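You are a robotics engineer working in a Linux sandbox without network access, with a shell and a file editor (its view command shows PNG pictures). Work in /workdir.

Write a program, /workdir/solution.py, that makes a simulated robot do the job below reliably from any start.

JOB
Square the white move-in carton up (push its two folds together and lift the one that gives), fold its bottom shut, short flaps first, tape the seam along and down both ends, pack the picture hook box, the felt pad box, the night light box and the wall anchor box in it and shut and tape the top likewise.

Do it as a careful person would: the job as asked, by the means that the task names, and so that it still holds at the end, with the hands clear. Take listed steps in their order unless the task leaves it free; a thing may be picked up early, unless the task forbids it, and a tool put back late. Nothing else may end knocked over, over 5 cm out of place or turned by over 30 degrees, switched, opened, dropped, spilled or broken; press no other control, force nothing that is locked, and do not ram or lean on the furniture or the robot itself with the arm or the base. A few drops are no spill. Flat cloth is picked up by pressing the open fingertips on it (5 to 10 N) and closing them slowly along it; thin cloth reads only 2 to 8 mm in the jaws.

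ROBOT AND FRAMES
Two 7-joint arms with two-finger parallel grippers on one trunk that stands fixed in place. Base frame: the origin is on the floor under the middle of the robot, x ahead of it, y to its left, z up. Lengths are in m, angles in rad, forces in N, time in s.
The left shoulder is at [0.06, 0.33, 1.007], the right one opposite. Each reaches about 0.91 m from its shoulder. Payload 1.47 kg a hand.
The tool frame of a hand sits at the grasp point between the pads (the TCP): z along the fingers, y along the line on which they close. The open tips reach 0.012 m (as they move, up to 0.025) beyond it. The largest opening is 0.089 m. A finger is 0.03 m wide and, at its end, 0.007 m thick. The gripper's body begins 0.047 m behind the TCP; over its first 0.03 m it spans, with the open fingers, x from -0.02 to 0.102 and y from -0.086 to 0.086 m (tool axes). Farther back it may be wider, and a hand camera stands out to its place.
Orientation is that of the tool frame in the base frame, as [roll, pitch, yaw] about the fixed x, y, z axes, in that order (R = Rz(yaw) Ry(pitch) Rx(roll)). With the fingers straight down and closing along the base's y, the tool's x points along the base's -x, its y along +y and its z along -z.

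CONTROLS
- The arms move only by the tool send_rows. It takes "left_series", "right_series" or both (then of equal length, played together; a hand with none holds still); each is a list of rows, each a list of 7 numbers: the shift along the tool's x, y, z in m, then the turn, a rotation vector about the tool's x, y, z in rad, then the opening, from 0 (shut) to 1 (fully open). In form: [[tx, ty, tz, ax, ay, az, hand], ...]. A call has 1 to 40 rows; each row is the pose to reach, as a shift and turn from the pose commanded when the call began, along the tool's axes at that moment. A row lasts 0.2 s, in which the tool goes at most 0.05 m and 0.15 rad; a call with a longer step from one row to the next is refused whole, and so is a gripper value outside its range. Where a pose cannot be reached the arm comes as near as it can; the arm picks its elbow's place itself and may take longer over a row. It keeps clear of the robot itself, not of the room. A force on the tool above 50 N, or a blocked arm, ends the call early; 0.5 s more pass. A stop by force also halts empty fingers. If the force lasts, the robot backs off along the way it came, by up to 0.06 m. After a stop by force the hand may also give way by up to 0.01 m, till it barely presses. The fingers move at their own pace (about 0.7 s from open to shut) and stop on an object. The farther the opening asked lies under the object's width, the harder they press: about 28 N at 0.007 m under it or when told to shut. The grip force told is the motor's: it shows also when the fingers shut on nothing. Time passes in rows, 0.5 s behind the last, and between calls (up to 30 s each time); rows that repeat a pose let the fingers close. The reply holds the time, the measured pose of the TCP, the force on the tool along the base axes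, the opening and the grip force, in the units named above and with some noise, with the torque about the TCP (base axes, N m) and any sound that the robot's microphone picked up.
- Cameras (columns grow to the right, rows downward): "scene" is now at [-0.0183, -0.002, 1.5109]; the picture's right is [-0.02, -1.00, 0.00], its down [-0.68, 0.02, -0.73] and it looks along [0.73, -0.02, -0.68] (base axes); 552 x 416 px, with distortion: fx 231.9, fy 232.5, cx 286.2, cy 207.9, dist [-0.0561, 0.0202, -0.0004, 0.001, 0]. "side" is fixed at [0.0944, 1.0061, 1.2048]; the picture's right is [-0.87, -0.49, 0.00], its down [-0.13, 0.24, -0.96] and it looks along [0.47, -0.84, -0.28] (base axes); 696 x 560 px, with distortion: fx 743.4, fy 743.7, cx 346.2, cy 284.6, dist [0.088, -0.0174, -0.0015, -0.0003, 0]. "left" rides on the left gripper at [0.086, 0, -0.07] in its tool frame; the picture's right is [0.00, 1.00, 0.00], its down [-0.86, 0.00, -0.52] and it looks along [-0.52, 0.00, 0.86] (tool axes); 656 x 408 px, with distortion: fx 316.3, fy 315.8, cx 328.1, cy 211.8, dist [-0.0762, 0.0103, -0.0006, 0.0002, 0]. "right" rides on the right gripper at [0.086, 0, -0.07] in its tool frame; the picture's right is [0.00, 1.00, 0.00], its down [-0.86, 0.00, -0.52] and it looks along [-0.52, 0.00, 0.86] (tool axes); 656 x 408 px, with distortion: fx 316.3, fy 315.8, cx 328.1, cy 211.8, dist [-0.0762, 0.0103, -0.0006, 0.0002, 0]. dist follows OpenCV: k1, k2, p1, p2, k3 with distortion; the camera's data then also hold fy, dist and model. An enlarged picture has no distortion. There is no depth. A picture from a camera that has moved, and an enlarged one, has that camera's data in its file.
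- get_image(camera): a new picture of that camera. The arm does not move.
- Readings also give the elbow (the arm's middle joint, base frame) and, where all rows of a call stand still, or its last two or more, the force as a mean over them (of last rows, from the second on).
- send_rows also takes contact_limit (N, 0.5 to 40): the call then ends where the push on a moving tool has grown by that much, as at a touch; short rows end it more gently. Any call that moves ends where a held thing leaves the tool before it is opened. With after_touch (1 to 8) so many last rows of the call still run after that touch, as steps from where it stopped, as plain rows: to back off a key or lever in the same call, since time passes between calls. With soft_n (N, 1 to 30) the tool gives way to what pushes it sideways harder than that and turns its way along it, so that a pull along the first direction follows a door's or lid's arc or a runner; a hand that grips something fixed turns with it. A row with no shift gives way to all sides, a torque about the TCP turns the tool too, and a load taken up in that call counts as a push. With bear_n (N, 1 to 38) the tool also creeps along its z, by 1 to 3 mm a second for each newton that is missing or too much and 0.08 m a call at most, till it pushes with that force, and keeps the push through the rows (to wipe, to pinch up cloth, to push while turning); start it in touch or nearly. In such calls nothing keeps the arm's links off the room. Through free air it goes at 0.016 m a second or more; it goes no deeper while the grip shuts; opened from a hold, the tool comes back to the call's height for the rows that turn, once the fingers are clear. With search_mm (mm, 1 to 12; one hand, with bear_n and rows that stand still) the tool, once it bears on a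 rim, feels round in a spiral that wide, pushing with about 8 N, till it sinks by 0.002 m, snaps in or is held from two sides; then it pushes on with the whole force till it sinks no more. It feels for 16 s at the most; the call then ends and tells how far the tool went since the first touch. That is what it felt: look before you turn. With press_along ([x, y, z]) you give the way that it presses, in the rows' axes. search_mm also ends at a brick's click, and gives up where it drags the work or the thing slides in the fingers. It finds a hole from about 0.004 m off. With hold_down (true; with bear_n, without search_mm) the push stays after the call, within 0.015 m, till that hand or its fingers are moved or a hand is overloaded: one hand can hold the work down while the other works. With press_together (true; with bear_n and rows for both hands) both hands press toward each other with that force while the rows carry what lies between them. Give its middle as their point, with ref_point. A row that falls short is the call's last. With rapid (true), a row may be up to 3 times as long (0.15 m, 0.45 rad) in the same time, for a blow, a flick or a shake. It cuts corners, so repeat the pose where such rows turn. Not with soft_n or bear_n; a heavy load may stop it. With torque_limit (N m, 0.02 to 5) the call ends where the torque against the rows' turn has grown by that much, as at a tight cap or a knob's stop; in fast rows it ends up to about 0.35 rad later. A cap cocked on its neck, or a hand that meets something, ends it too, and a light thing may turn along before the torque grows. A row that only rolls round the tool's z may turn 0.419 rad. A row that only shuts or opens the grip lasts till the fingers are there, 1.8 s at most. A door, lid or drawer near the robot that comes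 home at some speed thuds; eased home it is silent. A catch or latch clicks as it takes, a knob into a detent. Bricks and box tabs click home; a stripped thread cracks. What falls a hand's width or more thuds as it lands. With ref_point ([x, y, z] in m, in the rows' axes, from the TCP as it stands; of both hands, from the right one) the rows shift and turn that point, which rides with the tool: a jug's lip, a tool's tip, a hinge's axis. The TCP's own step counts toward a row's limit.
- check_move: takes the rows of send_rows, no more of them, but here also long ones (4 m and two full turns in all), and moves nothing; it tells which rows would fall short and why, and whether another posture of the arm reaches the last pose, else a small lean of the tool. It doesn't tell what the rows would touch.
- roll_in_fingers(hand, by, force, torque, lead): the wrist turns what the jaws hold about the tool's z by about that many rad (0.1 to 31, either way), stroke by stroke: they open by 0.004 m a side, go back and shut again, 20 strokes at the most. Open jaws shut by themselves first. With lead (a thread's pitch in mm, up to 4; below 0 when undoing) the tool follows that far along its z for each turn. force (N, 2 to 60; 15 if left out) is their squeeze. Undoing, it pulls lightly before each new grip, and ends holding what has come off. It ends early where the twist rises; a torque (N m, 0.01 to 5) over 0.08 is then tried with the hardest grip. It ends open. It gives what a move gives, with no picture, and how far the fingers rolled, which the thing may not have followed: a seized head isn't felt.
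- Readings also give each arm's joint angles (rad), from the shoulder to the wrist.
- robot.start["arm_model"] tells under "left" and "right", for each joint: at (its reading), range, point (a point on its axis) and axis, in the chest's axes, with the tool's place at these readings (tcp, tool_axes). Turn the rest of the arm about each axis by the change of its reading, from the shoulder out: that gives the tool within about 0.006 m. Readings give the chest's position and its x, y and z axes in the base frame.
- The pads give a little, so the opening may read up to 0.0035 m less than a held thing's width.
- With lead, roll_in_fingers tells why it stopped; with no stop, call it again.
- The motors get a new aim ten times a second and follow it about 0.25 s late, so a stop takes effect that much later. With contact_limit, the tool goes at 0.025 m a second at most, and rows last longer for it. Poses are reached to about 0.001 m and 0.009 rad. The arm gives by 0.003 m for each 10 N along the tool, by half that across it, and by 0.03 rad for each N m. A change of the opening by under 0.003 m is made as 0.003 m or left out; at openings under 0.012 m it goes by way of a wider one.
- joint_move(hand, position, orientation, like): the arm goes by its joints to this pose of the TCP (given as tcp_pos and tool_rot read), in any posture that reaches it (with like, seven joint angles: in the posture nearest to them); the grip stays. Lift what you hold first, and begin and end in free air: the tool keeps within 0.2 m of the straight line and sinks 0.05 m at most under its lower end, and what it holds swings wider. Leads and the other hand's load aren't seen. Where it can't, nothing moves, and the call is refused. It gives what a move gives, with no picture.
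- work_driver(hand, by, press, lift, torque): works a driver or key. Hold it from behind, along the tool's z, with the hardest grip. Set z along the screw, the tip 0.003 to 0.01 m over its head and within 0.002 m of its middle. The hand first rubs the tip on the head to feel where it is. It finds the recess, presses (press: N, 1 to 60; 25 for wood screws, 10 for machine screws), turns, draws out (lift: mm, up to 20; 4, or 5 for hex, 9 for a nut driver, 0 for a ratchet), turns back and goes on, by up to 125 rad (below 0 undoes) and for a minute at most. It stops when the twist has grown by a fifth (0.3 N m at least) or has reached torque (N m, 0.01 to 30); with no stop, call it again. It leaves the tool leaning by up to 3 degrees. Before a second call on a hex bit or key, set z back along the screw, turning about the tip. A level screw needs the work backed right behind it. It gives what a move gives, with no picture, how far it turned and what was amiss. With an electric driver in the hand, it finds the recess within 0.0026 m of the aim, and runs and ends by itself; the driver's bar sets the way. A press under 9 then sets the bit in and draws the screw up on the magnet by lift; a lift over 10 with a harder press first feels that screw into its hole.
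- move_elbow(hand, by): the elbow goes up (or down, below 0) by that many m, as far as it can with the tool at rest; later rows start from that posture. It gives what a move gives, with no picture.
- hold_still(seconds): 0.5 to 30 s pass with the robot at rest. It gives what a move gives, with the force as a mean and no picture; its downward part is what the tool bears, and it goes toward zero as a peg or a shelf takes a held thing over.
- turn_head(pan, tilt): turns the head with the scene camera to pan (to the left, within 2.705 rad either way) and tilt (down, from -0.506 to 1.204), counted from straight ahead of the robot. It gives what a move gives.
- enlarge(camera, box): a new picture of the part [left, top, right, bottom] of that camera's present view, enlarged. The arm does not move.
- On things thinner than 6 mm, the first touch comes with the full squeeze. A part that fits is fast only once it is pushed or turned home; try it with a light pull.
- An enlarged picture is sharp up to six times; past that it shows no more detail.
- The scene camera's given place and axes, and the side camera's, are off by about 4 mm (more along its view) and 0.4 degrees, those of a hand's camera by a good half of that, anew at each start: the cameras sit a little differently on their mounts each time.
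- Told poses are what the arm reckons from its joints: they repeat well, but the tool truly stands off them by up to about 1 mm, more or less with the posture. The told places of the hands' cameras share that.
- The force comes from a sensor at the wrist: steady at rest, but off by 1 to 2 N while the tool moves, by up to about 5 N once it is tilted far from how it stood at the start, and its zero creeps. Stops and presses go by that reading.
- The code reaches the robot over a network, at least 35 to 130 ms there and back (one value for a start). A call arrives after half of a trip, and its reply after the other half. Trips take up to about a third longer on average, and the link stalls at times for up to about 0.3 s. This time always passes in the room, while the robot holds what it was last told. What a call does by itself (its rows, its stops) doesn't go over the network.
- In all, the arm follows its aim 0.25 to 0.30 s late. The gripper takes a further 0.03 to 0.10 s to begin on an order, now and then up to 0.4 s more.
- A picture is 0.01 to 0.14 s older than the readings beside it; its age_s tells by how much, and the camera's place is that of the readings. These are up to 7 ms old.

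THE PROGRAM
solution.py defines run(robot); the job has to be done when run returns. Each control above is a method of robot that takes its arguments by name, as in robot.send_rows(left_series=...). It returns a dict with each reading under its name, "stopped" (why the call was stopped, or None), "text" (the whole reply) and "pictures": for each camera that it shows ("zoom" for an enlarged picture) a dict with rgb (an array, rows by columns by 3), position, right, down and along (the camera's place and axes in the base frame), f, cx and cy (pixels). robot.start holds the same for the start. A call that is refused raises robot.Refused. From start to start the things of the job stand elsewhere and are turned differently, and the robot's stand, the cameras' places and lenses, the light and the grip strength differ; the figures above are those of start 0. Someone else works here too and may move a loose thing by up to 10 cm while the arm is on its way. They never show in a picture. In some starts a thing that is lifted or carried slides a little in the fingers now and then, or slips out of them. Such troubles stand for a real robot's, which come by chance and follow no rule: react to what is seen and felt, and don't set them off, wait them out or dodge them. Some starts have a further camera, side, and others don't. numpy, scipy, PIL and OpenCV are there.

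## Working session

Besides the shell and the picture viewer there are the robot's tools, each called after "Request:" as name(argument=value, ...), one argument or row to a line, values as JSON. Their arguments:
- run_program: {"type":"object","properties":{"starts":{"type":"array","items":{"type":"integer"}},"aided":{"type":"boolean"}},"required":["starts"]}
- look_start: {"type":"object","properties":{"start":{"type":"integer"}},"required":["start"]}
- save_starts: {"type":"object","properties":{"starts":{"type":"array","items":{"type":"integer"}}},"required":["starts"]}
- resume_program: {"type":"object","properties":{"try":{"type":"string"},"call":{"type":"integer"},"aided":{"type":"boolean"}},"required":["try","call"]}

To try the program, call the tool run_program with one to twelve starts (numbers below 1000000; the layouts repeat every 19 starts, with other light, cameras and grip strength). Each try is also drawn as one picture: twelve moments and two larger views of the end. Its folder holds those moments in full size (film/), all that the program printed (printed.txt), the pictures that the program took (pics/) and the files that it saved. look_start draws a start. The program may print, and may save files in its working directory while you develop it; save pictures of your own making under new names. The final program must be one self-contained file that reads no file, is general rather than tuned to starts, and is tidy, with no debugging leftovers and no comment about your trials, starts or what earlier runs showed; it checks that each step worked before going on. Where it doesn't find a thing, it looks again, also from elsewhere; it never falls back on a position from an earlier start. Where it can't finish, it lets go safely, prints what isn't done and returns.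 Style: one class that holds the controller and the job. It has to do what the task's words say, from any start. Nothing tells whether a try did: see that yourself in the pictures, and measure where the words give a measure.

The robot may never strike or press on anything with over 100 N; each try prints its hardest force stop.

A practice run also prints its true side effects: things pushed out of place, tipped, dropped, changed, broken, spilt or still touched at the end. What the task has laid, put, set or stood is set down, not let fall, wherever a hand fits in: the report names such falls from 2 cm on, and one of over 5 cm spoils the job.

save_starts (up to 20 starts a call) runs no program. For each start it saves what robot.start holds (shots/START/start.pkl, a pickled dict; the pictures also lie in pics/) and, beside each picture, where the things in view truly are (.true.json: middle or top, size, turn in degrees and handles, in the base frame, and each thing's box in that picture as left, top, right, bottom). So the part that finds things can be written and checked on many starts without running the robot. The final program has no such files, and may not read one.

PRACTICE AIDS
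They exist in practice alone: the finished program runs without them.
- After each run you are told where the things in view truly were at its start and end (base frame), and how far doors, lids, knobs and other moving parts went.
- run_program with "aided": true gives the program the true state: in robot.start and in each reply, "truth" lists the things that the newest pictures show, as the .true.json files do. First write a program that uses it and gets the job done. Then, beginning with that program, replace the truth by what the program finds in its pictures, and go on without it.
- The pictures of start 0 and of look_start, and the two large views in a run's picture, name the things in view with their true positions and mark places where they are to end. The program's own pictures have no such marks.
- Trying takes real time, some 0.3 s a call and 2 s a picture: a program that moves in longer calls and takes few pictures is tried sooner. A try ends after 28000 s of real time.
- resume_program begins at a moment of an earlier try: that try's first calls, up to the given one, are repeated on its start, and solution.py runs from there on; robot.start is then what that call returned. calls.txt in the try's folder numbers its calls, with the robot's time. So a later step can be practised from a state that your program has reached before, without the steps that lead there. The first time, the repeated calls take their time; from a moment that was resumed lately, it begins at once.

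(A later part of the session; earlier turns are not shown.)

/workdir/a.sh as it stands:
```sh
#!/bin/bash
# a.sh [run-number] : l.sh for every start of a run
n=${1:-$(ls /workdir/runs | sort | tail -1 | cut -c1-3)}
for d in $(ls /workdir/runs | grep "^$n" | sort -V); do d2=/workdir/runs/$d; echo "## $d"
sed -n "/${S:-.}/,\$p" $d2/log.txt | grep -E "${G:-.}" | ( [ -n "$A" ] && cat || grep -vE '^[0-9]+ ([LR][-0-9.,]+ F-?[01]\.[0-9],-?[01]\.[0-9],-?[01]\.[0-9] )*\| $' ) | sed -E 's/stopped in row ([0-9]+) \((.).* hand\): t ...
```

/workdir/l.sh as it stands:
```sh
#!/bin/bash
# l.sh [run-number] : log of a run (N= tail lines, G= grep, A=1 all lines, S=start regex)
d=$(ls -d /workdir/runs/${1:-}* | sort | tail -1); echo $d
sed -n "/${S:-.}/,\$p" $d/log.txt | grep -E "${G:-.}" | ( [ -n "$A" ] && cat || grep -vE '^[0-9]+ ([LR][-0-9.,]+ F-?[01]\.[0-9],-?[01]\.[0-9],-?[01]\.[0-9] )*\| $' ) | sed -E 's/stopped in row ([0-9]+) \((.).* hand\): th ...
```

Request:
run_program(
  starts=[1,2,3,4],
  aided=true,
)

```text
start 1: the program ran to its end; ended at 737 s after 373 calls; force stops 0; side effects: mk anchors on the floor; mk anchors was dropped, not set down; picture: runs/069_start1/film.png
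truly, at the start (base frame, m): picture hook box middle [0.652, 0.213, 0.766], turned -79.0 degrees; white move-in carton inside top [0.545, -0.23, 0.818], turned -90.0 degrees; felt pad box middle [0.674, 0.099, 0.763], turned -79.0 degrees; night light box middle [0.75, 0.233, 0.768], turned -79.0 degrees; wall anchor box middle [0.772, 0.119, 0.765], turned -79.0 degrees; white move-in carton left bottom flap middle [0.505, -0.195, 0.748], turned to 0.0 degrees (shut 90.0, open 0.0); white move-in carton front bottom flap middle [0.501, -0.23, 0.742], turned to 0.0 degrees (shut 90.0, open 0.0); white move-in carton left wall middle [0.59, -0.195, 0.748], turned to 2.0 degrees (shut 90.0, open 0.0); white move-in carton back bottom flap middle [0.501, -0.38, 0.751], turned to 0.0 degrees (shut 90.0, open 0.0); white move-in carton right bottom flap middle [0.505, -0.415, 0.744], turned to -0.0 degrees (shut 90.0, open 0.0); white move-in carton back wall middle [0.59, -0.38, 0.751], turned to 178.0 degrees (shut 90.0, open 0.0); white move-in carton left top flap middle [0.675, -0.195, 0.748], turned to 0.0 degrees (shut 90.0, open 0.0); white move-in carton front top flap middle [0.679, -0.23, 0.742], turned to 0.0 degrees (shut 90.0, open 0.0); white move-in carton right wall middle [0.59, -0.415, 0.744], turned to 2.0 degrees (shut 90.0, open 0.0); white move-in carton back top flap middle [0.679, -0.38, 0.751], turned to 0.0 degrees (shut 90.0, open 0.0); white move-in carton right top flap middle [0.675, -0.415, 0.744], turned to -0.0 degrees (shut 90.0, open 0.0)
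truly, at the end (base frame, m): white move-in carton middle [0.57, -0.236, 0.792], turned 177.0 degrees; picture hook box middle [0.621, -0.183, 0.764], turned -92.0 degrees; white move-in carton inside top [0.573, -0.16, 0.748], turned 177.0 degrees; felt pad box middle [0.55, -0.18, 0.76], turned -93.0 degrees; night light box middle [0.628, -0.182, 0.8], turned -93.0 degrees; wall anchor box middle [0.281, 0.467, 0.016], turned 49.0 degrees
truly, parts that move: white move-in carton left bottom flap turns from 90 (shut) to 0 (open) degrees: 0 at the start, 0 to 166.4 on the way, 89.9 at the end; white move-in carton front bottom flap turns from 90 (shut) to 0 (open) degrees: 0 at the start, -6.8 to 90.3 on the way, 90.1 at the end; white move-in carton left wall turns from 90 (shut) to 0 (open) degrees: 2 at the start, 2 to 131.1 on the way, 87.7 at the end; white move-in carton back bottom flap turns from 90 (shut) to 0 (open) degrees: 0 at the start, -18.4 to 90.3 on the way, 90.2 at the end; white move-in carton right bottom flap turns from 90 (shut) to 0 (open) degrees: -0 at the start, -0 to 142.2 on the way, 89.9 at the end; white move-in carton back wall turns from 90 (shut) to 0 (open) degrees: 178 at the start, 48.9 to 178 on the way, 92.3 at the end; white move-in carton left top flap turns from 90 (shut) to 0 (open) degrees: 0 at the start, 0 to 0 on the way, -0 at the end; white move-in carton front top flap turns from 90 (shut) to 0 (open) degrees: 0 at the start, -108.8 to 5.3 on the way, -64.5 at the end

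start 2: the program ran to its end; ended at 845 s after 409 calls; force stops 0; side effects: none; picture: runs/069_start2/film.png
truly, at the start (base frame, m): white move-in carton middle [0.688, -0.151, 0.742], turned -96.0 degrees; picture hook box middle [0.672, 0.096, 0.766], turned 56.0 degrees; white move-in carton inside top [0.644, -0.146, 0.818], turned -96.0 degrees; felt pad box middle [0.738, 0.192, 0.763], turned 56.0 degrees; night light box middle [0.59, 0.153, 0.768], turned 56.0 degrees; wall anchor box middle [0.655, 0.248, 0.765], turned 56.0 degrees; white move-in carton back bottom flap middle [0.583, -0.29, 0.751], turned to 0.0 degrees (shut 90.0, open 0.0); white move-in carton front bottom flap middle [0.6, -0.141, 0.742], turned to 0.0 degrees (shut 90.0, open 0.0); white move-in carton left bottom flap middle [0.608, -0.106, 0.748], turned to 0.0 degrees (shut 90.0, open 0.0); white move-in carton right bottom flap middle [0.583, -0.325, 0.744], turned to -0.0 degrees (shut 90.0, open 0.0); white move-in carton back wall middle [0.671, -0.3, 0.751], turned to 178.0 degrees (shut 90.0, open 0.0); spares board middle [0.664, 0.172, 0.744], turned 56.0 degrees; white move-in carton left wall middle [0.692, -0.116, 0.748], turned to 2.0 degrees (shut 90.0, open 0.0)
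truly, at the end (base frame, m): white move-in carton middle [0.594, -0.272, 0.792], turned 152.0 degrees; picture hook box middle [0.661, -0.243, 0.764], turned -117.0 degrees; white move-in carton inside top [0.63, -0.204, 0.748], turned 152.0 degrees; felt pad box middle [0.597, -0.208, 0.76], turned -117.0 degrees; night light box middle [0.665, -0.243, 0.8], turned 62.0 degrees; wall anchor box middle [0.603, -0.213, 0.79], turned -117.0 degrees; white move-in carton front top flap middle [0.578, -0.302, 0.859], turned to -64.6 degrees (shut 90.0, open 0.0)
truly, parts that move: white move-in carton back bottom flap turns from 90 (shut) to 0 (open) degrees: 0 at the start, -1.5 to 90.3 on the way, 90 at the end; white move-in carton front bottom flap turns from 90 (shut) to 0 (open) degrees: 0 at the start, -1.5 to 90.3 on the way, 90 at the end; white move-in carton left bottom flap turns from 90 (shut) to 0 (open) degrees: 0 at the start, 0 to 157.8 on the way, 89.7 at the end; white move-in carton right bottom flap turns from 90 (shut) to 0 (open) degrees: -0 at the start, -0 to 150 on the way, 89.7 at the end; white move-in carton back wall turns from 90 (shut) to 0 (open) degrees: 178 at the start, 47.9 to 178 on the way, 91.7 at the end; white move-in carton left wall turns from 90 (shut) to 0 (open) degrees: 2 at the start, 2 to 132.1 on the way, 88.3 at the end; white move-in carton back top flap turns from 90 (shut) to 0 (open) degrees: 0 at the start, -58.9 to 1.3 on the way, -25.2 at the end; white move-in carton front top flap turns from 90 (shut) to 0 (open) degrees: 0 at the start, -108.9 to 4.6 on the way, -64.6 at the end

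start 3: the program ran to its end; ended at 475 s after 210 calls; force stops 0; side effects: none; picture: runs/069_start3/film.png
truly, at the start (base frame, m): white move-in carton middle [0.597, -0.313, 0.742], turned -79.0 degrees; picture hook box middle [0.651, 0.128, 0.766], turned -91.0 degrees; white move-in carton inside top [0.553, -0.321, 0.818], turned -79.0 degrees; felt pad box middle [0.649, 0.012, 0.763], turned -91.0 degrees; night light box middle [0.751, 0.126, 0.768], turned -91.0 degrees; wall anchor box middle [0.749, 0.01, 0.765], turned -91.0 degrees; white move-in carton front bottom flap middle [0.509, -0.33, 0.742], turned to 0.0 degrees (shut 90.0, open 0.0); white move-in carton back bottom flap middle [0.538, -0.477, 0.751], turned to 0.0 degrees (shut 90.0, open 0.0); white move-in carton left bottom flap middle [0.507, -0.295, 0.748], turned to 0.0 degrees (shut 90.0, open 0.0); white move-in carton right bottom flap middle [0.548, -0.511, 0.744], turned to -0.0 degrees (shut 90.0, open 0.0); white move-in carton back wall middle [0.625, -0.46, 0.751], turned to 178.0 degrees (shut 90.0, open 0.0); white move-in carton left wall middle [0.59, -0.279, 0.748], turned to 2.0 degrees (shut 90.0, open 0.0); white move-in carton right wall middle [0.632, -0.495, 0.744], turned to 2.0 degrees (shut 90.0, open 0.0); white move-in carton left top flap middle [0.673, -0.263, 0.748], turned to 0.0 degrees (shut 90.0, open 0.0); white move-in carton front top flap middle [0.684, -0.296, 0.742], turned to 0.0 degrees (shut 90.0, open 0.0); white move-in carton back top flap middle [0.712, -0.443, 0.751], turned to 0.0 degrees (shut 90.0, open 0.0)
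truly, at the end (base frame, m): white move-in carton middle [0.517, -0.539, 0.866], turned -11.0 degrees; picture hook box middle [0.651, 0.128, 0.766], turned -91.0 degrees; white move-in carton inside top [0.531, -0.463, 0.911], turned -11.0 degrees; felt pad box middle [0.649, 0.012, 0.763], turned -91.0 degrees; night light box middle [0.751, 0.126, 0.768], turned -91.0 degrees; wall anchor box middle [0.749, 0.01, 0.765], turned -91.0 degrees; white move-in carton left bottom flap middle [0.463, -0.464, 0.95], turned to 13.2 degrees (shut 90.0, open 0.0); white move-in carton front bottom flap middle [0.516, -0.546, 0.954], turned to -11.1 degrees (shut 90.0, open 0.0); white move-in carton left wall middle [0.457, -0.458, 0.866], turned to 59.7 degrees (shut 90.0, open 0.0); white move-in carton left top flap middle [0.457, -0.458, 0.781], turned to -0.1 degrees (shut 90.0, open 0.0); white move-in carton back bottom flap middle [0.617, -0.414, 0.955], turned to -11.5 degrees (shut 90.0, open 0.0); white move-in carton front top flap middle [0.516, -0.543, 0.778], turned to -7.2 degrees (shut 90.0, open 0.0); white move-in carton right bottom flap middle [0.664, -0.491, 0.948], turned to 24.9 degrees (shut 90.0, open 0.0); white move-in carton back wall middle [0.616, -0.421, 0.866], turned to 120.3 degrees (shut 90.0, open 0.0); white move-in carton right wall middle [0.676, -0.501, 0.866], turned to 59.7 degrees (shut 90.0, open 0.0)
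truly, parts that move: white move-in carton front bottom flap turns from 90 (shut) to 0 (open) degrees: 0 at the start, -31.2 to 1.9 on the way, -11.1 at the end; white move-in carton back bottom flap turns from 90 (shut) to 0 (open) degrees: 0 at the start, -24.1 to 0 on the way, -11.5 at the end; white move-in carton left bottom flap turns from 90 (shut) to 0 (open) degrees: 0 at the start, 0 to 33.1 on the way, 13.2 at the end; white move-in carton right bottom flap turns from 90 (shut) to 0 (open) degrees: -0 at the start, -0 to 66.1 on the way, 24.9 at the end; white move-in carton back wall turns from 90 (shut) to 0 (open) degrees: 178 at the start, 46.6 to 178 on the way, 120.3 at the end; white move-in carton left wall turns from 90 (shut) to 0 (open) degrees: 2 at the start, 2 to 133.4 on the way, 59.7 at the end; white move-in carton right wall turns from 90 (shut) to 0 (open) degrees: 2 at the start, 2 to 133.4 on the way, 59.7 at the end; white move-in carton left top flap turns from 90 (shut) to 0 (open) degrees: 0 at the start, -0.1 to 0 on the way, -0.1 at the end

start 4: the program ran to its end; ended at 242 s after 163 calls; force stops 0; side effects: none; picture: runs/069_start4/film.png
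truly, at the start (base frame, m): white move-in carton middle [0.628, -0.256, 0.742], turned -120.0 degrees; picture hook box middle [0.729, 0.182, 0.766], turned 109.0 degrees; white move-in carton inside top [0.59, -0.234, 0.818], turned -120.0 degrees; felt pad box middle [0.691, 0.292, 0.763], turned 109.0 degrees; night light box middle [0.635, 0.149, 0.768], turned 109.0 degrees; wall anchor box middle [0.596, 0.258, 0.765], turned 109.0 degrees; white move-in carton back bottom flap middle [0.476, -0.342, 0.751], turned to 0.0 degrees (shut 90.0, open 0.0); white move-in carton front bottom flap middle [0.552, -0.212, 0.742], turned to 0.0 degrees (shut 90.0, open 0.0); white move-in carton left bottom flap middle [0.573, -0.183, 0.748], turned to 0.0 degrees (shut 90.0, open 0.0); white move-in carton right bottom flap middle [0.462, -0.374, 0.744], turned to -0.0 degrees (shut 90.0, open 0.0); white move-in carton back wall middle [0.553, -0.386, 0.751], turned to 178.0 degrees (shut 90.0, open 0.0); white move-in carton left wall middle [0.646, -0.226, 0.748], turned to 2.0 degrees (shut 90.0, open 0.0); white move-in carton back top flap middle [0.63, -0.431, 0.751], turned to 0.0 degrees (shut 90.0, open 0.0)
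truly, at the end (base frame, m): white move-in carton middle [0.655, -0.058, 0.742], turned -112.0 degrees; picture hook box middle [0.729, 0.182, 0.766], turned 109.0 degrees; white move-in carton inside top [0.613, -0.042, 0.818], turned -112.0 degrees; felt pad box middle [0.691, 0.292, 0.763], turned 109.0 degrees; night light box middle [0.635, 0.149, 0.768], turned 109.0 degrees; wall anchor box middle [0.596, 0.258, 0.765], turned 109.0 degrees
truly, parts that move: white move-in carton back bottom flap turns from 90 (shut) to 0 (open) degrees: 0 at the start, 0 to 0.3 on the way, 0.3 at the end; white move-in carton front bottom flap turns from 90 (shut) to 0 (open) degrees: 0 at the start, 0 to 0 on the way, 0 at the end; white move-in carton left bottom flap turns from 90 (shut) to 0 (open) degrees: 0 at the start, 0 to 0.3 on the way, 0.3 at the end; white move-in carton right bottom flap turns from 90 (shut) to 0 (open) degrees: -0 at the start, -0 to 0.1 on the way, 0.1 at the end; white move-in carton back wall turns from 90 (shut) to 0 (open) degrees: 178 at the start, 178 to 178 on the way, 178 at the end; white move-in carton left wall turns from 90 (shut) to 0 (open) degrees: 2 at the start, 2 to 2.1 on the way, 2 at the end; white move-in carton back top flap turns from 90 (shut) to 0 (open) degrees: 0 at the start, 0 to 0.4 on the way, 0.4 at the end; white move-in carton front top flap turns from 90 (shut) to 0 (open) degrees: 0 at the start, 0 to 0 on the way, -0 at the end
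```

```bash
cd /workdir; G='===|!!|where|File|note' W=170 ./a.sh
```

```text
## 069_start1
=== s00 call 0 t=0 carton None L-0.4,0.1,-0.2,1.7,0.0,1.3,2.5 R1.4,-0.5,-0.8,2.2,-0.4,1.4,-2.4
=== s01 call 13 t=17 carton (0.5924,-0.3048,-90.0) L-0.0,-0.7,-0.3,2.3,-0.2,1.5,-0.3 R0.2,-0.7,-0.6,2.2,-0.4,1.6,-0.4
=== s02 call 48 t=79 carton (0.5873,-0.2882,-90.5) L-0.7,0.4,0.9,1.8,0.6,1.1,-0.2 R-0.0,0.2,-0.4,1.7,0.4,1.4,-0.5
=== s03 call 59 t=112 carton (0.5700,-0.1600,-80.0) L-0.2,-0.7,-0.2,2.3,-0.2,1.5,-0.3 R0.1,0.4,-0.4,1.4,0.5,1.6,1.1
=== s04 call 68 t=131 carton (0.5885,-0.1615,-3.2) L-0.2,-0.7,-0.2,2.3,-0.2,1.5,-0.3 R0.4,0.5,-0.2,1.3,0.2,1.2,0.2
=== s05 call 91 t=204 carton (0.5880,-0.1730,-9.7) L0.7,0.2,0.2,1.7,-0.2,0.9,-2.2 R0.4,0.5,-0.3,1.3,0.2,1.1,0.3
=== s06 call 101 t=232 carton (0.5770,-0.1750,-10.6) L0.7,0.3,0.2,1.6,-0.2,0.9,-2.3 R0.4,0.3,-0.3,1.6,0.1,1.0,0.4
  note slip (-0.0008,0.0000,0.4)
  note slip (-0.0003,0.0000,0.4)
  note slip (-0.0001,0.0000,0.5)
=== s07 call 198 t=401 carton (0.5870,-0.1655,-3.8) L-0.1,-0.7,-0.3,2.3,-0.2,1.5,-0.3 R0.2,-0.7,-0.7,2.2,-0.4,1.6,-0.3
=== s08 call 216 t=444 carton (0.5700,-0.1600,-2.0) L0.2,0.4,0.3,1.7,0.4,1.0,1.8 R2.1,-0.2,-2.1,1.9,0.3,1.1,1.4
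=== s09 call 230 t=485 carton (0.5665,-0.1555,-2.7) L-0.2,-0.7,-0.2,2.3,-0.2,1.5,-0.3 R1.8,0.6,-2.7,2.2,0.2,1.5,-1.0
  note inside picture hook box 0.6690900562851784
=== s10 call 251 t=526 carton (0.5700,-0.1575,-2.2) L0.1,-0.8,-0.4,2.3,-0.3,1.6,-0.2 R1.8,0.6,-2.7,2.2,0.2,1.5,-1.0
  note inside felt pad box 0.46205357142857145
=== s11 call 272 t=571 carton (0.5700,-0.1575,-2.2) L0.3,-0.9,-0.5,2.3,-0.4,1.6,-0.0 R1.8,0.6,-2.7,2.2,0.2,1.5,-1.0
  note inside night light box 0.5563186813186812
=== s12 call 293 t=614 carton (0.5710,-0.1575,-2.7) L0.7,-1.0,-0.6,2.3,-0.6,1.8,0.2 R1.8,0.6,-2.7,2.2,0.2,1.5,-1.0
!! Trouble: left hand out of reach, approached as far as the arm can: row 1 (row 1: joint 1 at its end (1 is at the shoulder); short by 0.018 m and 0.035 rad)
  where attempt:1529 pack:1354 go:519 move:511
=== trouble308 call 308 t=638 carton (0.5715,-0.1575,-2.7) L3.1,-1.1,-1.6,1.4,-1.2,1.3,-0.3 R1.8,0.6,-2.7,2.2,0.2,1.5,-1.0
!! Trouble: the wall anchor box has slipped out of the left hand
  where attempt:1529 pack:1344 take_box:1292 find_box:705 views:626 travel:569 move:501 send:493
=== trouble330 call 330 t=669 carton (0.5710,-0.1575,-2.2) L-0.4,-0.9,0.8,2.5,0.5,0.6,0.1 R-0.7,-0.5,-0.0,2.2,-0.0,1.4,-0.8
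!! Trouble: the wall anchor box is not to be seen
  where attempt:1529 pack:1344 take_box:1292 find_box:714
=== trouble348 call 348 t=696 carton (0.5715,-0.1575,-2.7) L-0.5,-0.7,-0.0,2.3,-0.0,1.5,-0.5 R-0.7,-0.5,-0.0,2.2,-0.0,1.4,-0.7
!! Trouble: the wall anchor box is not to be seen
  where attempt:1529 pack:1344 take_box:1292 find_box:714
=== trouble366 call 366 t=724 carton (0.5700,-0.1575,-2.2) L-0.5,-0.7,-0.0,2.3,-0.0,1.5,-0.5 R-0.7,-0.5,-0.0,2.2,-0.0,1.4,-0.7
File "solution.py", line 1344, in pack File "solution.py", line 1292, in take_box File "solution.py", line 714, in find_box <run_path>.Trouble: the wall anchor box is not
=== fail call 372 t=736 carton (0.5700,-0.1575,-2.2) L-0.5,-0.7,-0.0,2.3,-0.0,1.5,-0.5 R-0.7,-0.5,-0.0,2.2,-0.0,1.4,-0.7
## 069_start2
=== s00 call 0 t=0 carton None L0.7,-0.3,-0.3,2.1,-0.1,1.4,-2.7 R1.4,-0.5,-0.8,2.2,-0.4,1.4,-2.4
=== s01 call 13 t=18 carton (0.6762,-0.2285,-95.5) L-0.3,-0.7,-0.2,2.3,-0.1,1.5,-0.4 R0.2,-0.7,-0.7,2.2,-0.4,1.6,-0.4
=== s02 call 48 t=84 carton (0.6808,-0.2306,-92.8) L-0.5,0.8,0.7,1.2,0.4,1.3,-0.1 R-0.1,0.4,-0.2,1.4,0.4,1.4,-0.4
=== s03 call 58 t=114 carton (0.5800,-0.1700,-85.0) L-0.1,-0.7,-0.3,2.3,-0.2,1.5,-0.3 R0.0,0.3,-0.3,1.5,0.5,1.6,1.2
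=== s04 call 67 t=132 carton (0.5895,-0.1710,-6.7) L-0.1,-0.7,-0.3,2.3,-0.2,1.5,-0.3 R0.3,0.5,-0.1,1.2,0.1,1.1,0.3
=== s05 call 84 t=186 carton (0.5900,-0.1770,-9.7) L0.8,0.2,0.2,1.7,-0.2,1.0,-2.2 R0.2,0.5,-0.1,1.2,0.1,1.1,0.3
=== s06 call 94 t=214 carton (0.5770,-0.1705,-8.8) L0.8,0.3,0.1,1.6,-0.2,0.9,-2.3 R0.3,0.3,-0.1,1.6,0.1,1.0,0.4
  note slip (-0.0008,0.0000,0.0)
  note slip (-0.0032,0.0000,0.8)
  note slip (-0.0015,0.0000,0.8)
=== s07 call 205 t=402 carton (0.5755,-0.1660,-6.6) L0.1,-0.8,-0.4,2.3,-0.3,1.6,-0.2 R0.0,-0.6,-0.5,2.2,-0.3,1.5,-0.4
=== s08 call 222 t=446 carton (0.5800,-0.1600,-6.0) L0.3,0.5,0.2,1.5,0.5,1.1,1.7 R2.1,-0.2,-2.2,1.9,0.4,1.1,1.4
=== s09 call 236 t=487 carton (0.5745,-0.1595,-6.7) L-0.1,-0.7,-0.3,2.3,-0.2,1.5,-0.3 R1.8,0.6,-2.7,2.2,0.2,1.5,-1.0
  note inside picture hook box 0.675422138836773
=== s10 call 259 t=537 carton (0.5720,-0.1635,-6.5) L-2.4,1.0,2.5,2.2,-0.6,1.8,0.2 R1.8,0.6,-2.7,2.2,0.2,1.5,-1.0
  note inside felt pad box 0.5267857142857143
=== s11 call 281 t=583 carton (0.5720,-0.1635,-6.5) L-2.5,1.0,2.5,2.3,-0.5,1.7,0.1 R1.8,0.6,-2.7,2.2,0.2,1.5,-1.0
  note inside night light box 0.6098901098901098
=== s12 call 304 t=629 carton (0.5755,-0.1640,-6.7) L-2.3,1.1,2.5,2.2,-0.6,1.9,0.3 R1.8,0.6,-2.7,2.2,0.2,1.5,-1.0
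  note inside wall anchor box 0.6727500000000001
=== s13 call 326 t=674 carton (0.5760,-0.1640,-6.5) L-2.5,1.0,2.5,2.3,-0.5,1.7,0.1 R1.8,0.6,-2.7,2.2,0.2,1.5,-1.0
!! Trouble: left hand out of reach, approached as far as the arm can: row 1 (row 1: the arm would meet the other arm; short by 0.014 m and 0.0 rad)
  where attempt:1529 seal:1497 fold_long_flaps:1209 pin_short_flaps:1180 go:519 move:511
=== trouble337 call 337 t=693 carton (0.5740,-0.1625,-6.7) L-1.2,0.0,2.2,2.2,-0.9,0.7,-1.6 R1.1,0.8,-1.2,1.8,1.1,1.2,1.2
!! Trouble: left hand out of reach, approached as far as the arm can: row 1 (row 1: the arm would meet the other arm; short by 0.017 m and 0.0 rad)
  where attempt:1529 seal:1497 fold_long_flaps:1209 pin_short_flaps:1180 go:519 move:511
=== trouble354 call 354 t=730 carton (0.5740,-0.1630,-6.5) L-1.1,0.1,2.1,2.2,-1.0,0.7,-1.6 R1.1,0.9,-1.2,1.8,1.1,1.2,1.2
!! Trouble: left hand out of reach, approached as far as the arm can: row 1 (row 1: the arm would meet the other arm; short by 0.015 m and 0.0 rad)
  where attempt:1529 seal:1497 fold_long_flaps:1209 pin_short_flaps:1180 go:519 move:511
=== trouble372 call 372 t=768 carton (0.5740,-0.1625,-6.7) L-1.0,0.1,2.0,2.2,-1.0,0.7,-1.6 R1.1,0.8,-1.2,1.8,1.1,1.2,1.2
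!! Trouble: the right hand finds nothing firm to press on
  where attempt:1529 seal:1497 fold_long_flaps:1209 pin_short_flaps:1187 hold_down:550
=== trouble400 call 400 t=825 carton (0.5725,-0.1625,-7.0) L-1.5,-0.6,2.3,2.0,-0.3,0.2,-2.0 R1.2,0.8,-1.2,2.0,1.1,1.2,1.2
File "solution.py", line 1497, in seal File "solution.py", line 1209, in fold_long_flaps File "solution.py", line 1187, in pin_short_flaps File "solution.py", line 550, i
=== fail call 408 t=845 carton (0.5725,-0.1625,-7.0) L-2.5,1.0,2.5,2.3,-0.5,1.8,0.1 R1.8,0.6,-2.7,2.2,0.2,1.5,-1.0
## 069_start3
=== s00 call 0 t=0 carton None L0.4,0.1,0.2,1.7,-0.0,1.4,-2.5 R-1.2,-0.4,0.9,2.1,0.3,1.3,2.7
=== s01 call 13 t=17 carton (0.6119,-0.3881,-78.9) L-0.4,-0.7,-0.1,2.3,-0.0,1.5,-0.5 R-0.6,-0.5,-0.1,2.2,-0.1,1.5,-0.7
=== s02 call 46 t=77 carton (0.6119,-0.3736,-80.1) L-1.1,0.9,1.7,2.3,-0.4,0.4,0.7 R-0.6,0.8,0.2,0.8,0.1,1.8,-0.4
=== s03 call 56 t=105 carton (0.5800,-0.2000,-85.0) L-0.6,-0.7,0.1,2.3,0.0,1.5,-0.6 R-0.4,0.3,0.2,1.4,0.4,1.5,1.2
=== s04 call 65 t=123 carton (0.5920,-0.2025,-6.9) L-0.6,-0.7,0.1,2.3,0.0,1.5,-0.6 R-0.1,0.5,0.4,1.3,-0.1,1.1,0.4
!! Trouble: the carton does not stay in its place
  where attempt:1529 fold_short_flaps:1128 hover:831
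=== trouble75 call 75 t=151 carton (0.5860,-0.2195,-16.8) L0.4,0.4,0.7,1.5,-0.5,1.1,-2.0 R-0.1,0.5,0.3,1.2,-0.1,1.2,0.4
=== s05 call 99 t=227 carton (0.5880,-0.2145,-13.7) L0.4,0.4,0.7,1.5,-0.4,1.0,-2.2 R-0.2,0.5,0.4,1.3,-0.2,1.1,0.5
!! Trouble: the carton does not stand as it should
  where attempt:1529 crease_short_flaps:1152 hover:829 <lambda>:1153 find_carton:686 find_shape:675
=== trouble102 call 102 t=229 carton (0.5880,-0.2145,-13.7) L0.4,0.4,0.7,1.5,-0.4,1.0,-2.2 R-0.2,0.5,0.4,1.3,-0.2,1.1,0.5
!! Trouble: the carton does not stand as it should
  where attempt:1529 crease_short_flaps:1152 hover:829 <lambda>:1153 find_carton:686 find_shape:675
=== trouble113 call 113 t=255 carton (0.5880,-0.2145,-13.7) L0.4,0.4,0.7,1.5,-0.4,1.0,-2.2 R-0.2,0.5,0.4,1.3,-0.2,1.1,0.5
!! Trouble: the carton does not stand as it should
  where attempt:1529 crease_short_flaps:1152 hover:829 <lambda>:1153 find_carton:686 find_shape:675
=== trouble127 call 127 t=284 carton (0.6000,-0.2130,-18.7) L0.3,0.3,0.7,1.6,-0.4,1.0,-2.3 R-0.2,0.5,0.4,1.3,-0.2,1.1,0.5
=== s06 call 142 t=334 carton (0.5965,-0.2115,-18.7) L0.4,0.5,0.7,1.4,-0.5,1.0,-2.3 R-0.2,0.3,0.4,1.6,-0.1,1.0,0.6
!! Trouble: the left hand finds nothing firm to press on
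  where attempt:1529 seal:1497 fold_long_flaps:1218 hold_down:550
=== trouble159 call 159 t=364 carton (0.5705,-0.1965,-17.3) L0.6,0.5,0.1,1.7,0.4,0.4,1.6 R-0.3,0.0,0.2,2.2,0.6,0.9,1.4
!! Trouble: the left hand finds nothing firm to press on
  where attempt:1529 seal:1497 fold_long_flaps:1218 hold_down:550
=== trouble184 call 184 t=410 carton (0.5757,-0.3410,-15.1) L0.9,1.0,-0.0,0.9,0.3,0.7,1.9 R-0.4,0.2,0.0,2.0,0.5,1.1,1.2
!! Trouble: the carton does not stand as it should
  where attempt:1529 seal:1497 fold_long_flaps:1211 hover:829 <lambda>:1212 find_carton:686 find_shape:675
=== trouble194 call 194 t=434 carton (0.5757,-0.3410,-15.1) L0.8,0.6,-0.2,1.2,0.5,0.9,1.7 R-0.5,0.2,-0.0,1.6,0.4,1.6,1.2
!! Trouble: the carton does not stand as it should
  where attempt:1529 seal:1497 fold_long_flaps:1211 hover:829 <lambda>:1212 find_carton:686 find_shape:675
=== trouble203 call 203 t=457 carton (0.5757,-0.3410,-15.1) L0.8,0.6,-0.2,1.2,0.5,0.9,1.7 R-0.6,0.2,-0.0,1.6,0.4,1.6,1.2
File "solution.py", line 1497, in seal File "solution.py", line 1211, in fold_long_flaps File "solution.py", line 829, in hover File "solution.py", line 1212, in <lambda>
=== fail call 209 t=475 carton (0.5757,-0.3410,-15.1) L0.5,-1.0,-0.6,2.3,-0.5,1.7,0.1 R-0.6,-0.5,-0.1,2.2,-0.1,1.5,-0.7
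## 069_start4
=== s00 call 0 t=0 carton None L-0.6,0.1,-0.1,1.8,0.0,1.3,2.5 R1.4,-0.6,-0.8,2.1,-0.4,1.5,-2.4
=== s01 call 13 t=17 carton (0.5932,-0.3190,-120.2) L-0.2,-0.7,-0.2,2.3,-0.1,1.5,-0.4 R0.2,-0.7,-0.7,2.2,-0.4,1.6,-0.4
!! Trouble: the flat carton does not slide clear
  where attempt:1529 square_up:916 make_room:905
=== trouble58 call 58 t=74 carton (0.5644,-0.2722,-114.6) L-0.2,-0.7,-0.2,2.3,-0.1,1.5,-0.4 R-0.8,-0.1,0.4,2.2,0.4,1.0,-0.7
!! Trouble: the flat carton does not slide clear
  where attempt:1529 square_up:916 make_room:905
=== trouble109 call 109 t=139 carton (0.5663,-0.2716,-114.2) L-0.2,-0.7,-0.2,2.3,-0.1,1.5,-0.4 R-2.6,0.1,2.2,2.3,0.3,1.0,-0.6
!! Trouble: the carton does not stand as it should
  where attempt:1529 square_up:910 find_tube:680 find_shape:675
=== trouble148 call 148 t=210 carton (0.5719,-0.2705,-112.2) L-0.2,1.0,0.6,0.8,0.3,1.6,0.1 R-2.5,0.3,2.1,2.1,0.1,1.2,-0.3
!! Trouble: the carton does not stand as it should
  where attempt:1529 square_up:910 find_tube:680 find_shape:675
=== trouble156 call 156 t=228 carton (0.5719,-0.2705,-112.2) L-0.9,-0.7,0.2,2.3,0.2,1.5,-0.7 R-2.7,0.8,2.4,2.1,-0.6,1.7,-0.2
File "solution.py", line 910, in square_up File "solution.py", line 680, in find_tube File "solution.py", line 675, in find_shape <run_path>.Trouble: the carton does not 
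=== fail call 162 t=242 carton (0.5719,-0.2705,-112.2) L-0.9,-0.7,0.2,2.3,0.2,1.5,-0.7 R-2.7,0.8,2.4,2.1,-0.6,1.7,-0.2
```

```bash
cd /workdir; W=190 N=400 A=1 ./l.sh 069_start4 | sed -n '14,60p' ; echo ...; W=190 N=400 A=1 S='=== trouble109' ./l.sh 069_start4 | grep -v '  fit' | sed -n '18,50p'
```

```text
  fit 5 (0.5932,-0.3190,-120.2) -> (0.5942,-0.3160,-119.9) seen 0.97 0.2s
  fit 6 (0.5932,-0.3190,-120.2) -> (0.5737,-0.3055,-121.8) seen 0.49 0.2s
  fit 7 (0.5932,-0.3190,-120.2) -> (0.5892,-0.3195,-119.9) seen 0.41 0.2s
  fit 8 (0.5932,-0.3190,-120.2) -> (0.5897,-0.3185,-120.1) seen 0.41 0.2s
  fit 9 (0.5932,-0.3190,-120.2) -> (0.5917,-0.3205,-120.1) seen 0.34 0.2s
  fit 10 (0.5932,-0.3190,-120.2) -> (0.5927,-0.3200,-119.7) seen 0.41 0.2s
  fit 11 (0.5932,-0.3190,-120.2) -> (0.5882,-0.3415,-121.0) seen 0.29 0.2s
  fit 12 (0.5942,-0.3160,-119.9) -> (0.5923,-0.3179,-118.3) seen 0.96 0.2s
  spot (0.5923,-0.3179,-118.3) -> (0.5500,-0.2679,-110.0) room 0.034 foot 0.063 reach [0.063 0.222 0.255 0.247 0.048 0.101]
16 R0.591,-0.318,0.861 F-0.1,0.3,0.0 | 
  fit 13 (0.5923,-0.3179,-118.3) -> (0.5936,-0.3191,-118.5) seen 0.96 0.2s
18 R0.593,-0.319,0.775 F-0.2,0.5,-0.1 | 
19 R0.592,-0.319,0.770 F0.0,-0.2,-0.8 TOUCH | 
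20 R0.592,-0.319,0.769 F1.3,-0.2,-3.7 | 
21 R0.592,-0.320,0.769 F2.3,0.3,-5.1 | C=0.628,-0.256,0.745/-120/2
22 R0.592,-0.320,0.768 F2.6,0.7,-6.0 | 
23 R0.550,-0.269,0.767 F-0.5,0.6,-4.4 | C=0.593,-0.210,0.745/-119/2
24 R0.548,-0.268,0.780 F0.3,-0.1,-0.1 | C=0.592,-0.210,0.742/-120/0
25 R0.466,-0.441,0.929 F0.0,-0.7,-0.1 | 
  fit 14 (0.5500,-0.2679,-110.0) -> (0.5569,-0.2729,-117.8) seen 0.94 0.2s
  spot (0.5569,-0.2729,-117.8) -> (0.5600,-0.2729,-110.0) room 0.029 foot 0.073 reach [0.052 0.234 0.245 0.237 0.037 0.11 ]
27 R0.555,-0.273,0.860 F0.3,-0.2,-0.2 | 
  fit 15 (0.5569,-0.2729,-117.8) -> (0.5563,-0.2729,-118.0) seen 0.95 0.2s
29 R0.555,-0.273,0.774 F0.2,-0.1,0.2 | 
30 R0.555,-0.273,0.770 F0.1,-0.3,-0.7 TOUCH | 
31 R0.555,-0.273,0.770 F0.5,-0.1,-3.3 | 
32 R0.555,-0.273,0.769 F1.6,0.5,-5.8 | C=0.592,-0.210,0.745/-120/2
33 R0.557,-0.273,0.767 F1.6,-0.3,-3.1 | C=0.594,-0.208,0.742/-117/0
34 R0.557,-0.273,0.780 F-0.5,-0.2,0.0 | C=0.595,-0.208,0.742/-117/0
35 R0.475,-0.446,0.929 F0.1,-0.6,0.2 | 
  fit 16 (0.5600,-0.2729,-110.0) -> (0.5631,-0.2729,-115.6) seen 0.93 0.2s
  spot (0.5631,-0.2729,-115.6) -> (0.5600,-0.2729,-110.0) room 0.029 foot 0.073 reach [0.052 0.234 0.245 0.237 0.037 0.11 ]
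37 R0.561,-0.273,0.860 F0.1,0.1,-0.3 | 
  fit 17 (0.5631,-0.2729,-115.6) -> (0.5619,-0.2722,-115.6) seen 0.91 0.2s
39 R0.560,-0.272,0.774 F-0.1,-0.1,-0.2 | 
40 R0.559,-0.272,0.770 F-0.2,0.0,-0.9 TOUCH | 
41 R0.559,-0.272,0.769 F1.2,0.0,-4.1 | 
42 R0.559,-0.273,0.768 F2.1,0.5,-5.3 | C=0.595,-0.208,0.745/-117/2
43 R0.560,-0.273,0.768 F2.5,1.5,-6.6 | 
44 R0.558,-0.273,0.766 F1.9,0.2,-3.6 | C=0.596,-0.207,0.742/-116/0
45 R0.559,-0.273,0.779 F0.0,0.4,0.4 | 
46 R0.477,-0.446,0.929 F0.3,-0.7,0.6 | 
  fit 18 (0.5600,-0.2729,-110.0) -> (0.5650,-0.2722,-114.6) seen 0.96 0.2s
  spot (0.5650,-0.2722,-114.6) -> (0.5600,-0.2722,-110.0) room 0.030 foot 0.073 reach [0.052 0.233 0.245 0.237 0.037 0.11 ]
48 R0.564,-0.272,0.860 F0.1,0.2,0.0 | 
  fit 19 (0.5650,-0.2722,-114.6) -> (0.5650,-0.2722,-114.4) seen 0.96 0.2s
50 R0.564,-0.272,0.775 F0.4,0.0,0.1 | 
...
128 L0.628,-0.070,0.936 F-0.3,-0.2,0.0 R0.482,-0.439,0.949 F0.8,0.1,0.0 | 
130 L0.632,-0.073,0.774 F0.1,-0.2,-0.1 R0.482,-0.440,0.788 F0.9,0.0,-0.3 | 
131 L0.632,-0.073,0.766 F0.1,0.3,0.3 TOUCH | 
132 L0.632,-0.073,0.768 F0.2,-0.1,0.1 | 
133 R0.482,-0.441,0.773 F0.2,-0.5,-1.1 TOUCH | 
134 R0.482,-0.440,0.775 F-0.2,0.3,0.2 | 
135 L0.629,-0.083,0.766 F-1.7,-13.2,-4.3 R0.488,-0.428,0.779 F3.3,10.9,-0.1 w0.0519 | C=0.600,-0.206,0.742/-113/0
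136 L0.629,-0.084,0.766 F-1.7,-13.2,-4.1 R0.489,-0.427,0.800 F2.9,11.9,-0.3 w0.0519 | C=0.600,-0.206,0.748/-113/3
137 L0.629,-0.083,0.766 F-1.8,-13.2,-4.2 R0.491,-0.424,0.824 F4.1,14.9,-1.6 w0.0528 | C=0.601,-0.205,0.755/-113/7
138 L0.632,-0.079,0.767 F-3.9,-14.7,-5.1 R0.498,-0.413,0.856 F5.3,17.8,-4.0 w0.0536 | C=0.604,-0.199,0.765/-113/12
139 L0.632,-0.088,0.782 F-1.8,-5.3,-12.8 R0.512,-0.375,0.888 F3.4,11.8,-2.6 w0.0519 | C=0.615,-0.166,0.774/-113/17
140 L0.638,-0.077,0.793 F-4.3,-14.2,-11.3 R0.529,-0.338,0.907 F6.9,19.6,-4.6 w0.0540 | C=0.629,-0.135,0.780/-113/20 leaf=0.921,-0.139,0.873/-90/0
141 L0.647,-0.057,0.808 F-6.5,-15.3,-11.7 R0.553,-0.279,0.902 F7.4,20.1,-1.9 w0.0540 | C=0.653,-0.075,0.778/-112/20
142 L0.676,0.107,0.978 F0.0,-0.7,0.5 R0.573,-0.217,0.875 F-0.4,0.2,0.1 | C=0.655,-0.058,0.742/-112/0 boar=0.663,0.220,0.744/109/0
143 L0.672,0.130,0.998 F-0.4,-0.9,0.3 R0.576,-0.213,0.870 F-0.3,0.1,-0.1 | 
144 | 
145 R0.531,-0.320,0.955 F-0.2,-0.1,0.0 | 
146 R0.486,-0.431,1.014 F-0.5,-0.3,0.1 | 
!! Trouble: the carton does not stand as it should
  where attempt:1529 square_up:910 find_tube:680 find_shape:675
=== trouble148 call 148 t=210 carton (0.5719,-0.2705,-112.2) L-0.2,1.0,0.6,0.8,0.3,1.6,0.1 R-2.5,0.3,2.1,2.1,0.1,1.2,-0.3
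149 R0.486,-0.431,1.014 F-0.3,0.0,0.1 | 
150 R0.486,-0.431,1.074 F-0.1,0.6,0.3 | 
151 R0.299,-0.560,1.079 F-0.2,0.4,-0.3 | 
152 L0.672,0.130,0.998 F-0.2,-0.8,0.1 | 
153 L0.653,0.136,1.058 F-0.1,-1.0,0.3 | 
154 L0.301,0.471,1.080 F-0.4,0.3,0.4 | 
!! Trouble: the carton does not stand as it should
  where attempt:1529 square_up:910 find_tube:680 find_shape:675
=== trouble156 call 156 t=228 carton (0.5719,-0.2705,-112.2) L-0.9,-0.7,0.2,2.3,0.2,1.5,-0.7 R-2.7,0.8,2.4,2.1,-0.6,1.7,-0.2
157 R0.300,-0.560,1.079 F-0.5,0.3,-0.1 | 
158 R0.299,-0.560,1.139 F-0.2,0.0,-0.1 | 
159 R0.299,-0.560,1.079 F-0.1,0.4,-0.1 | 
```

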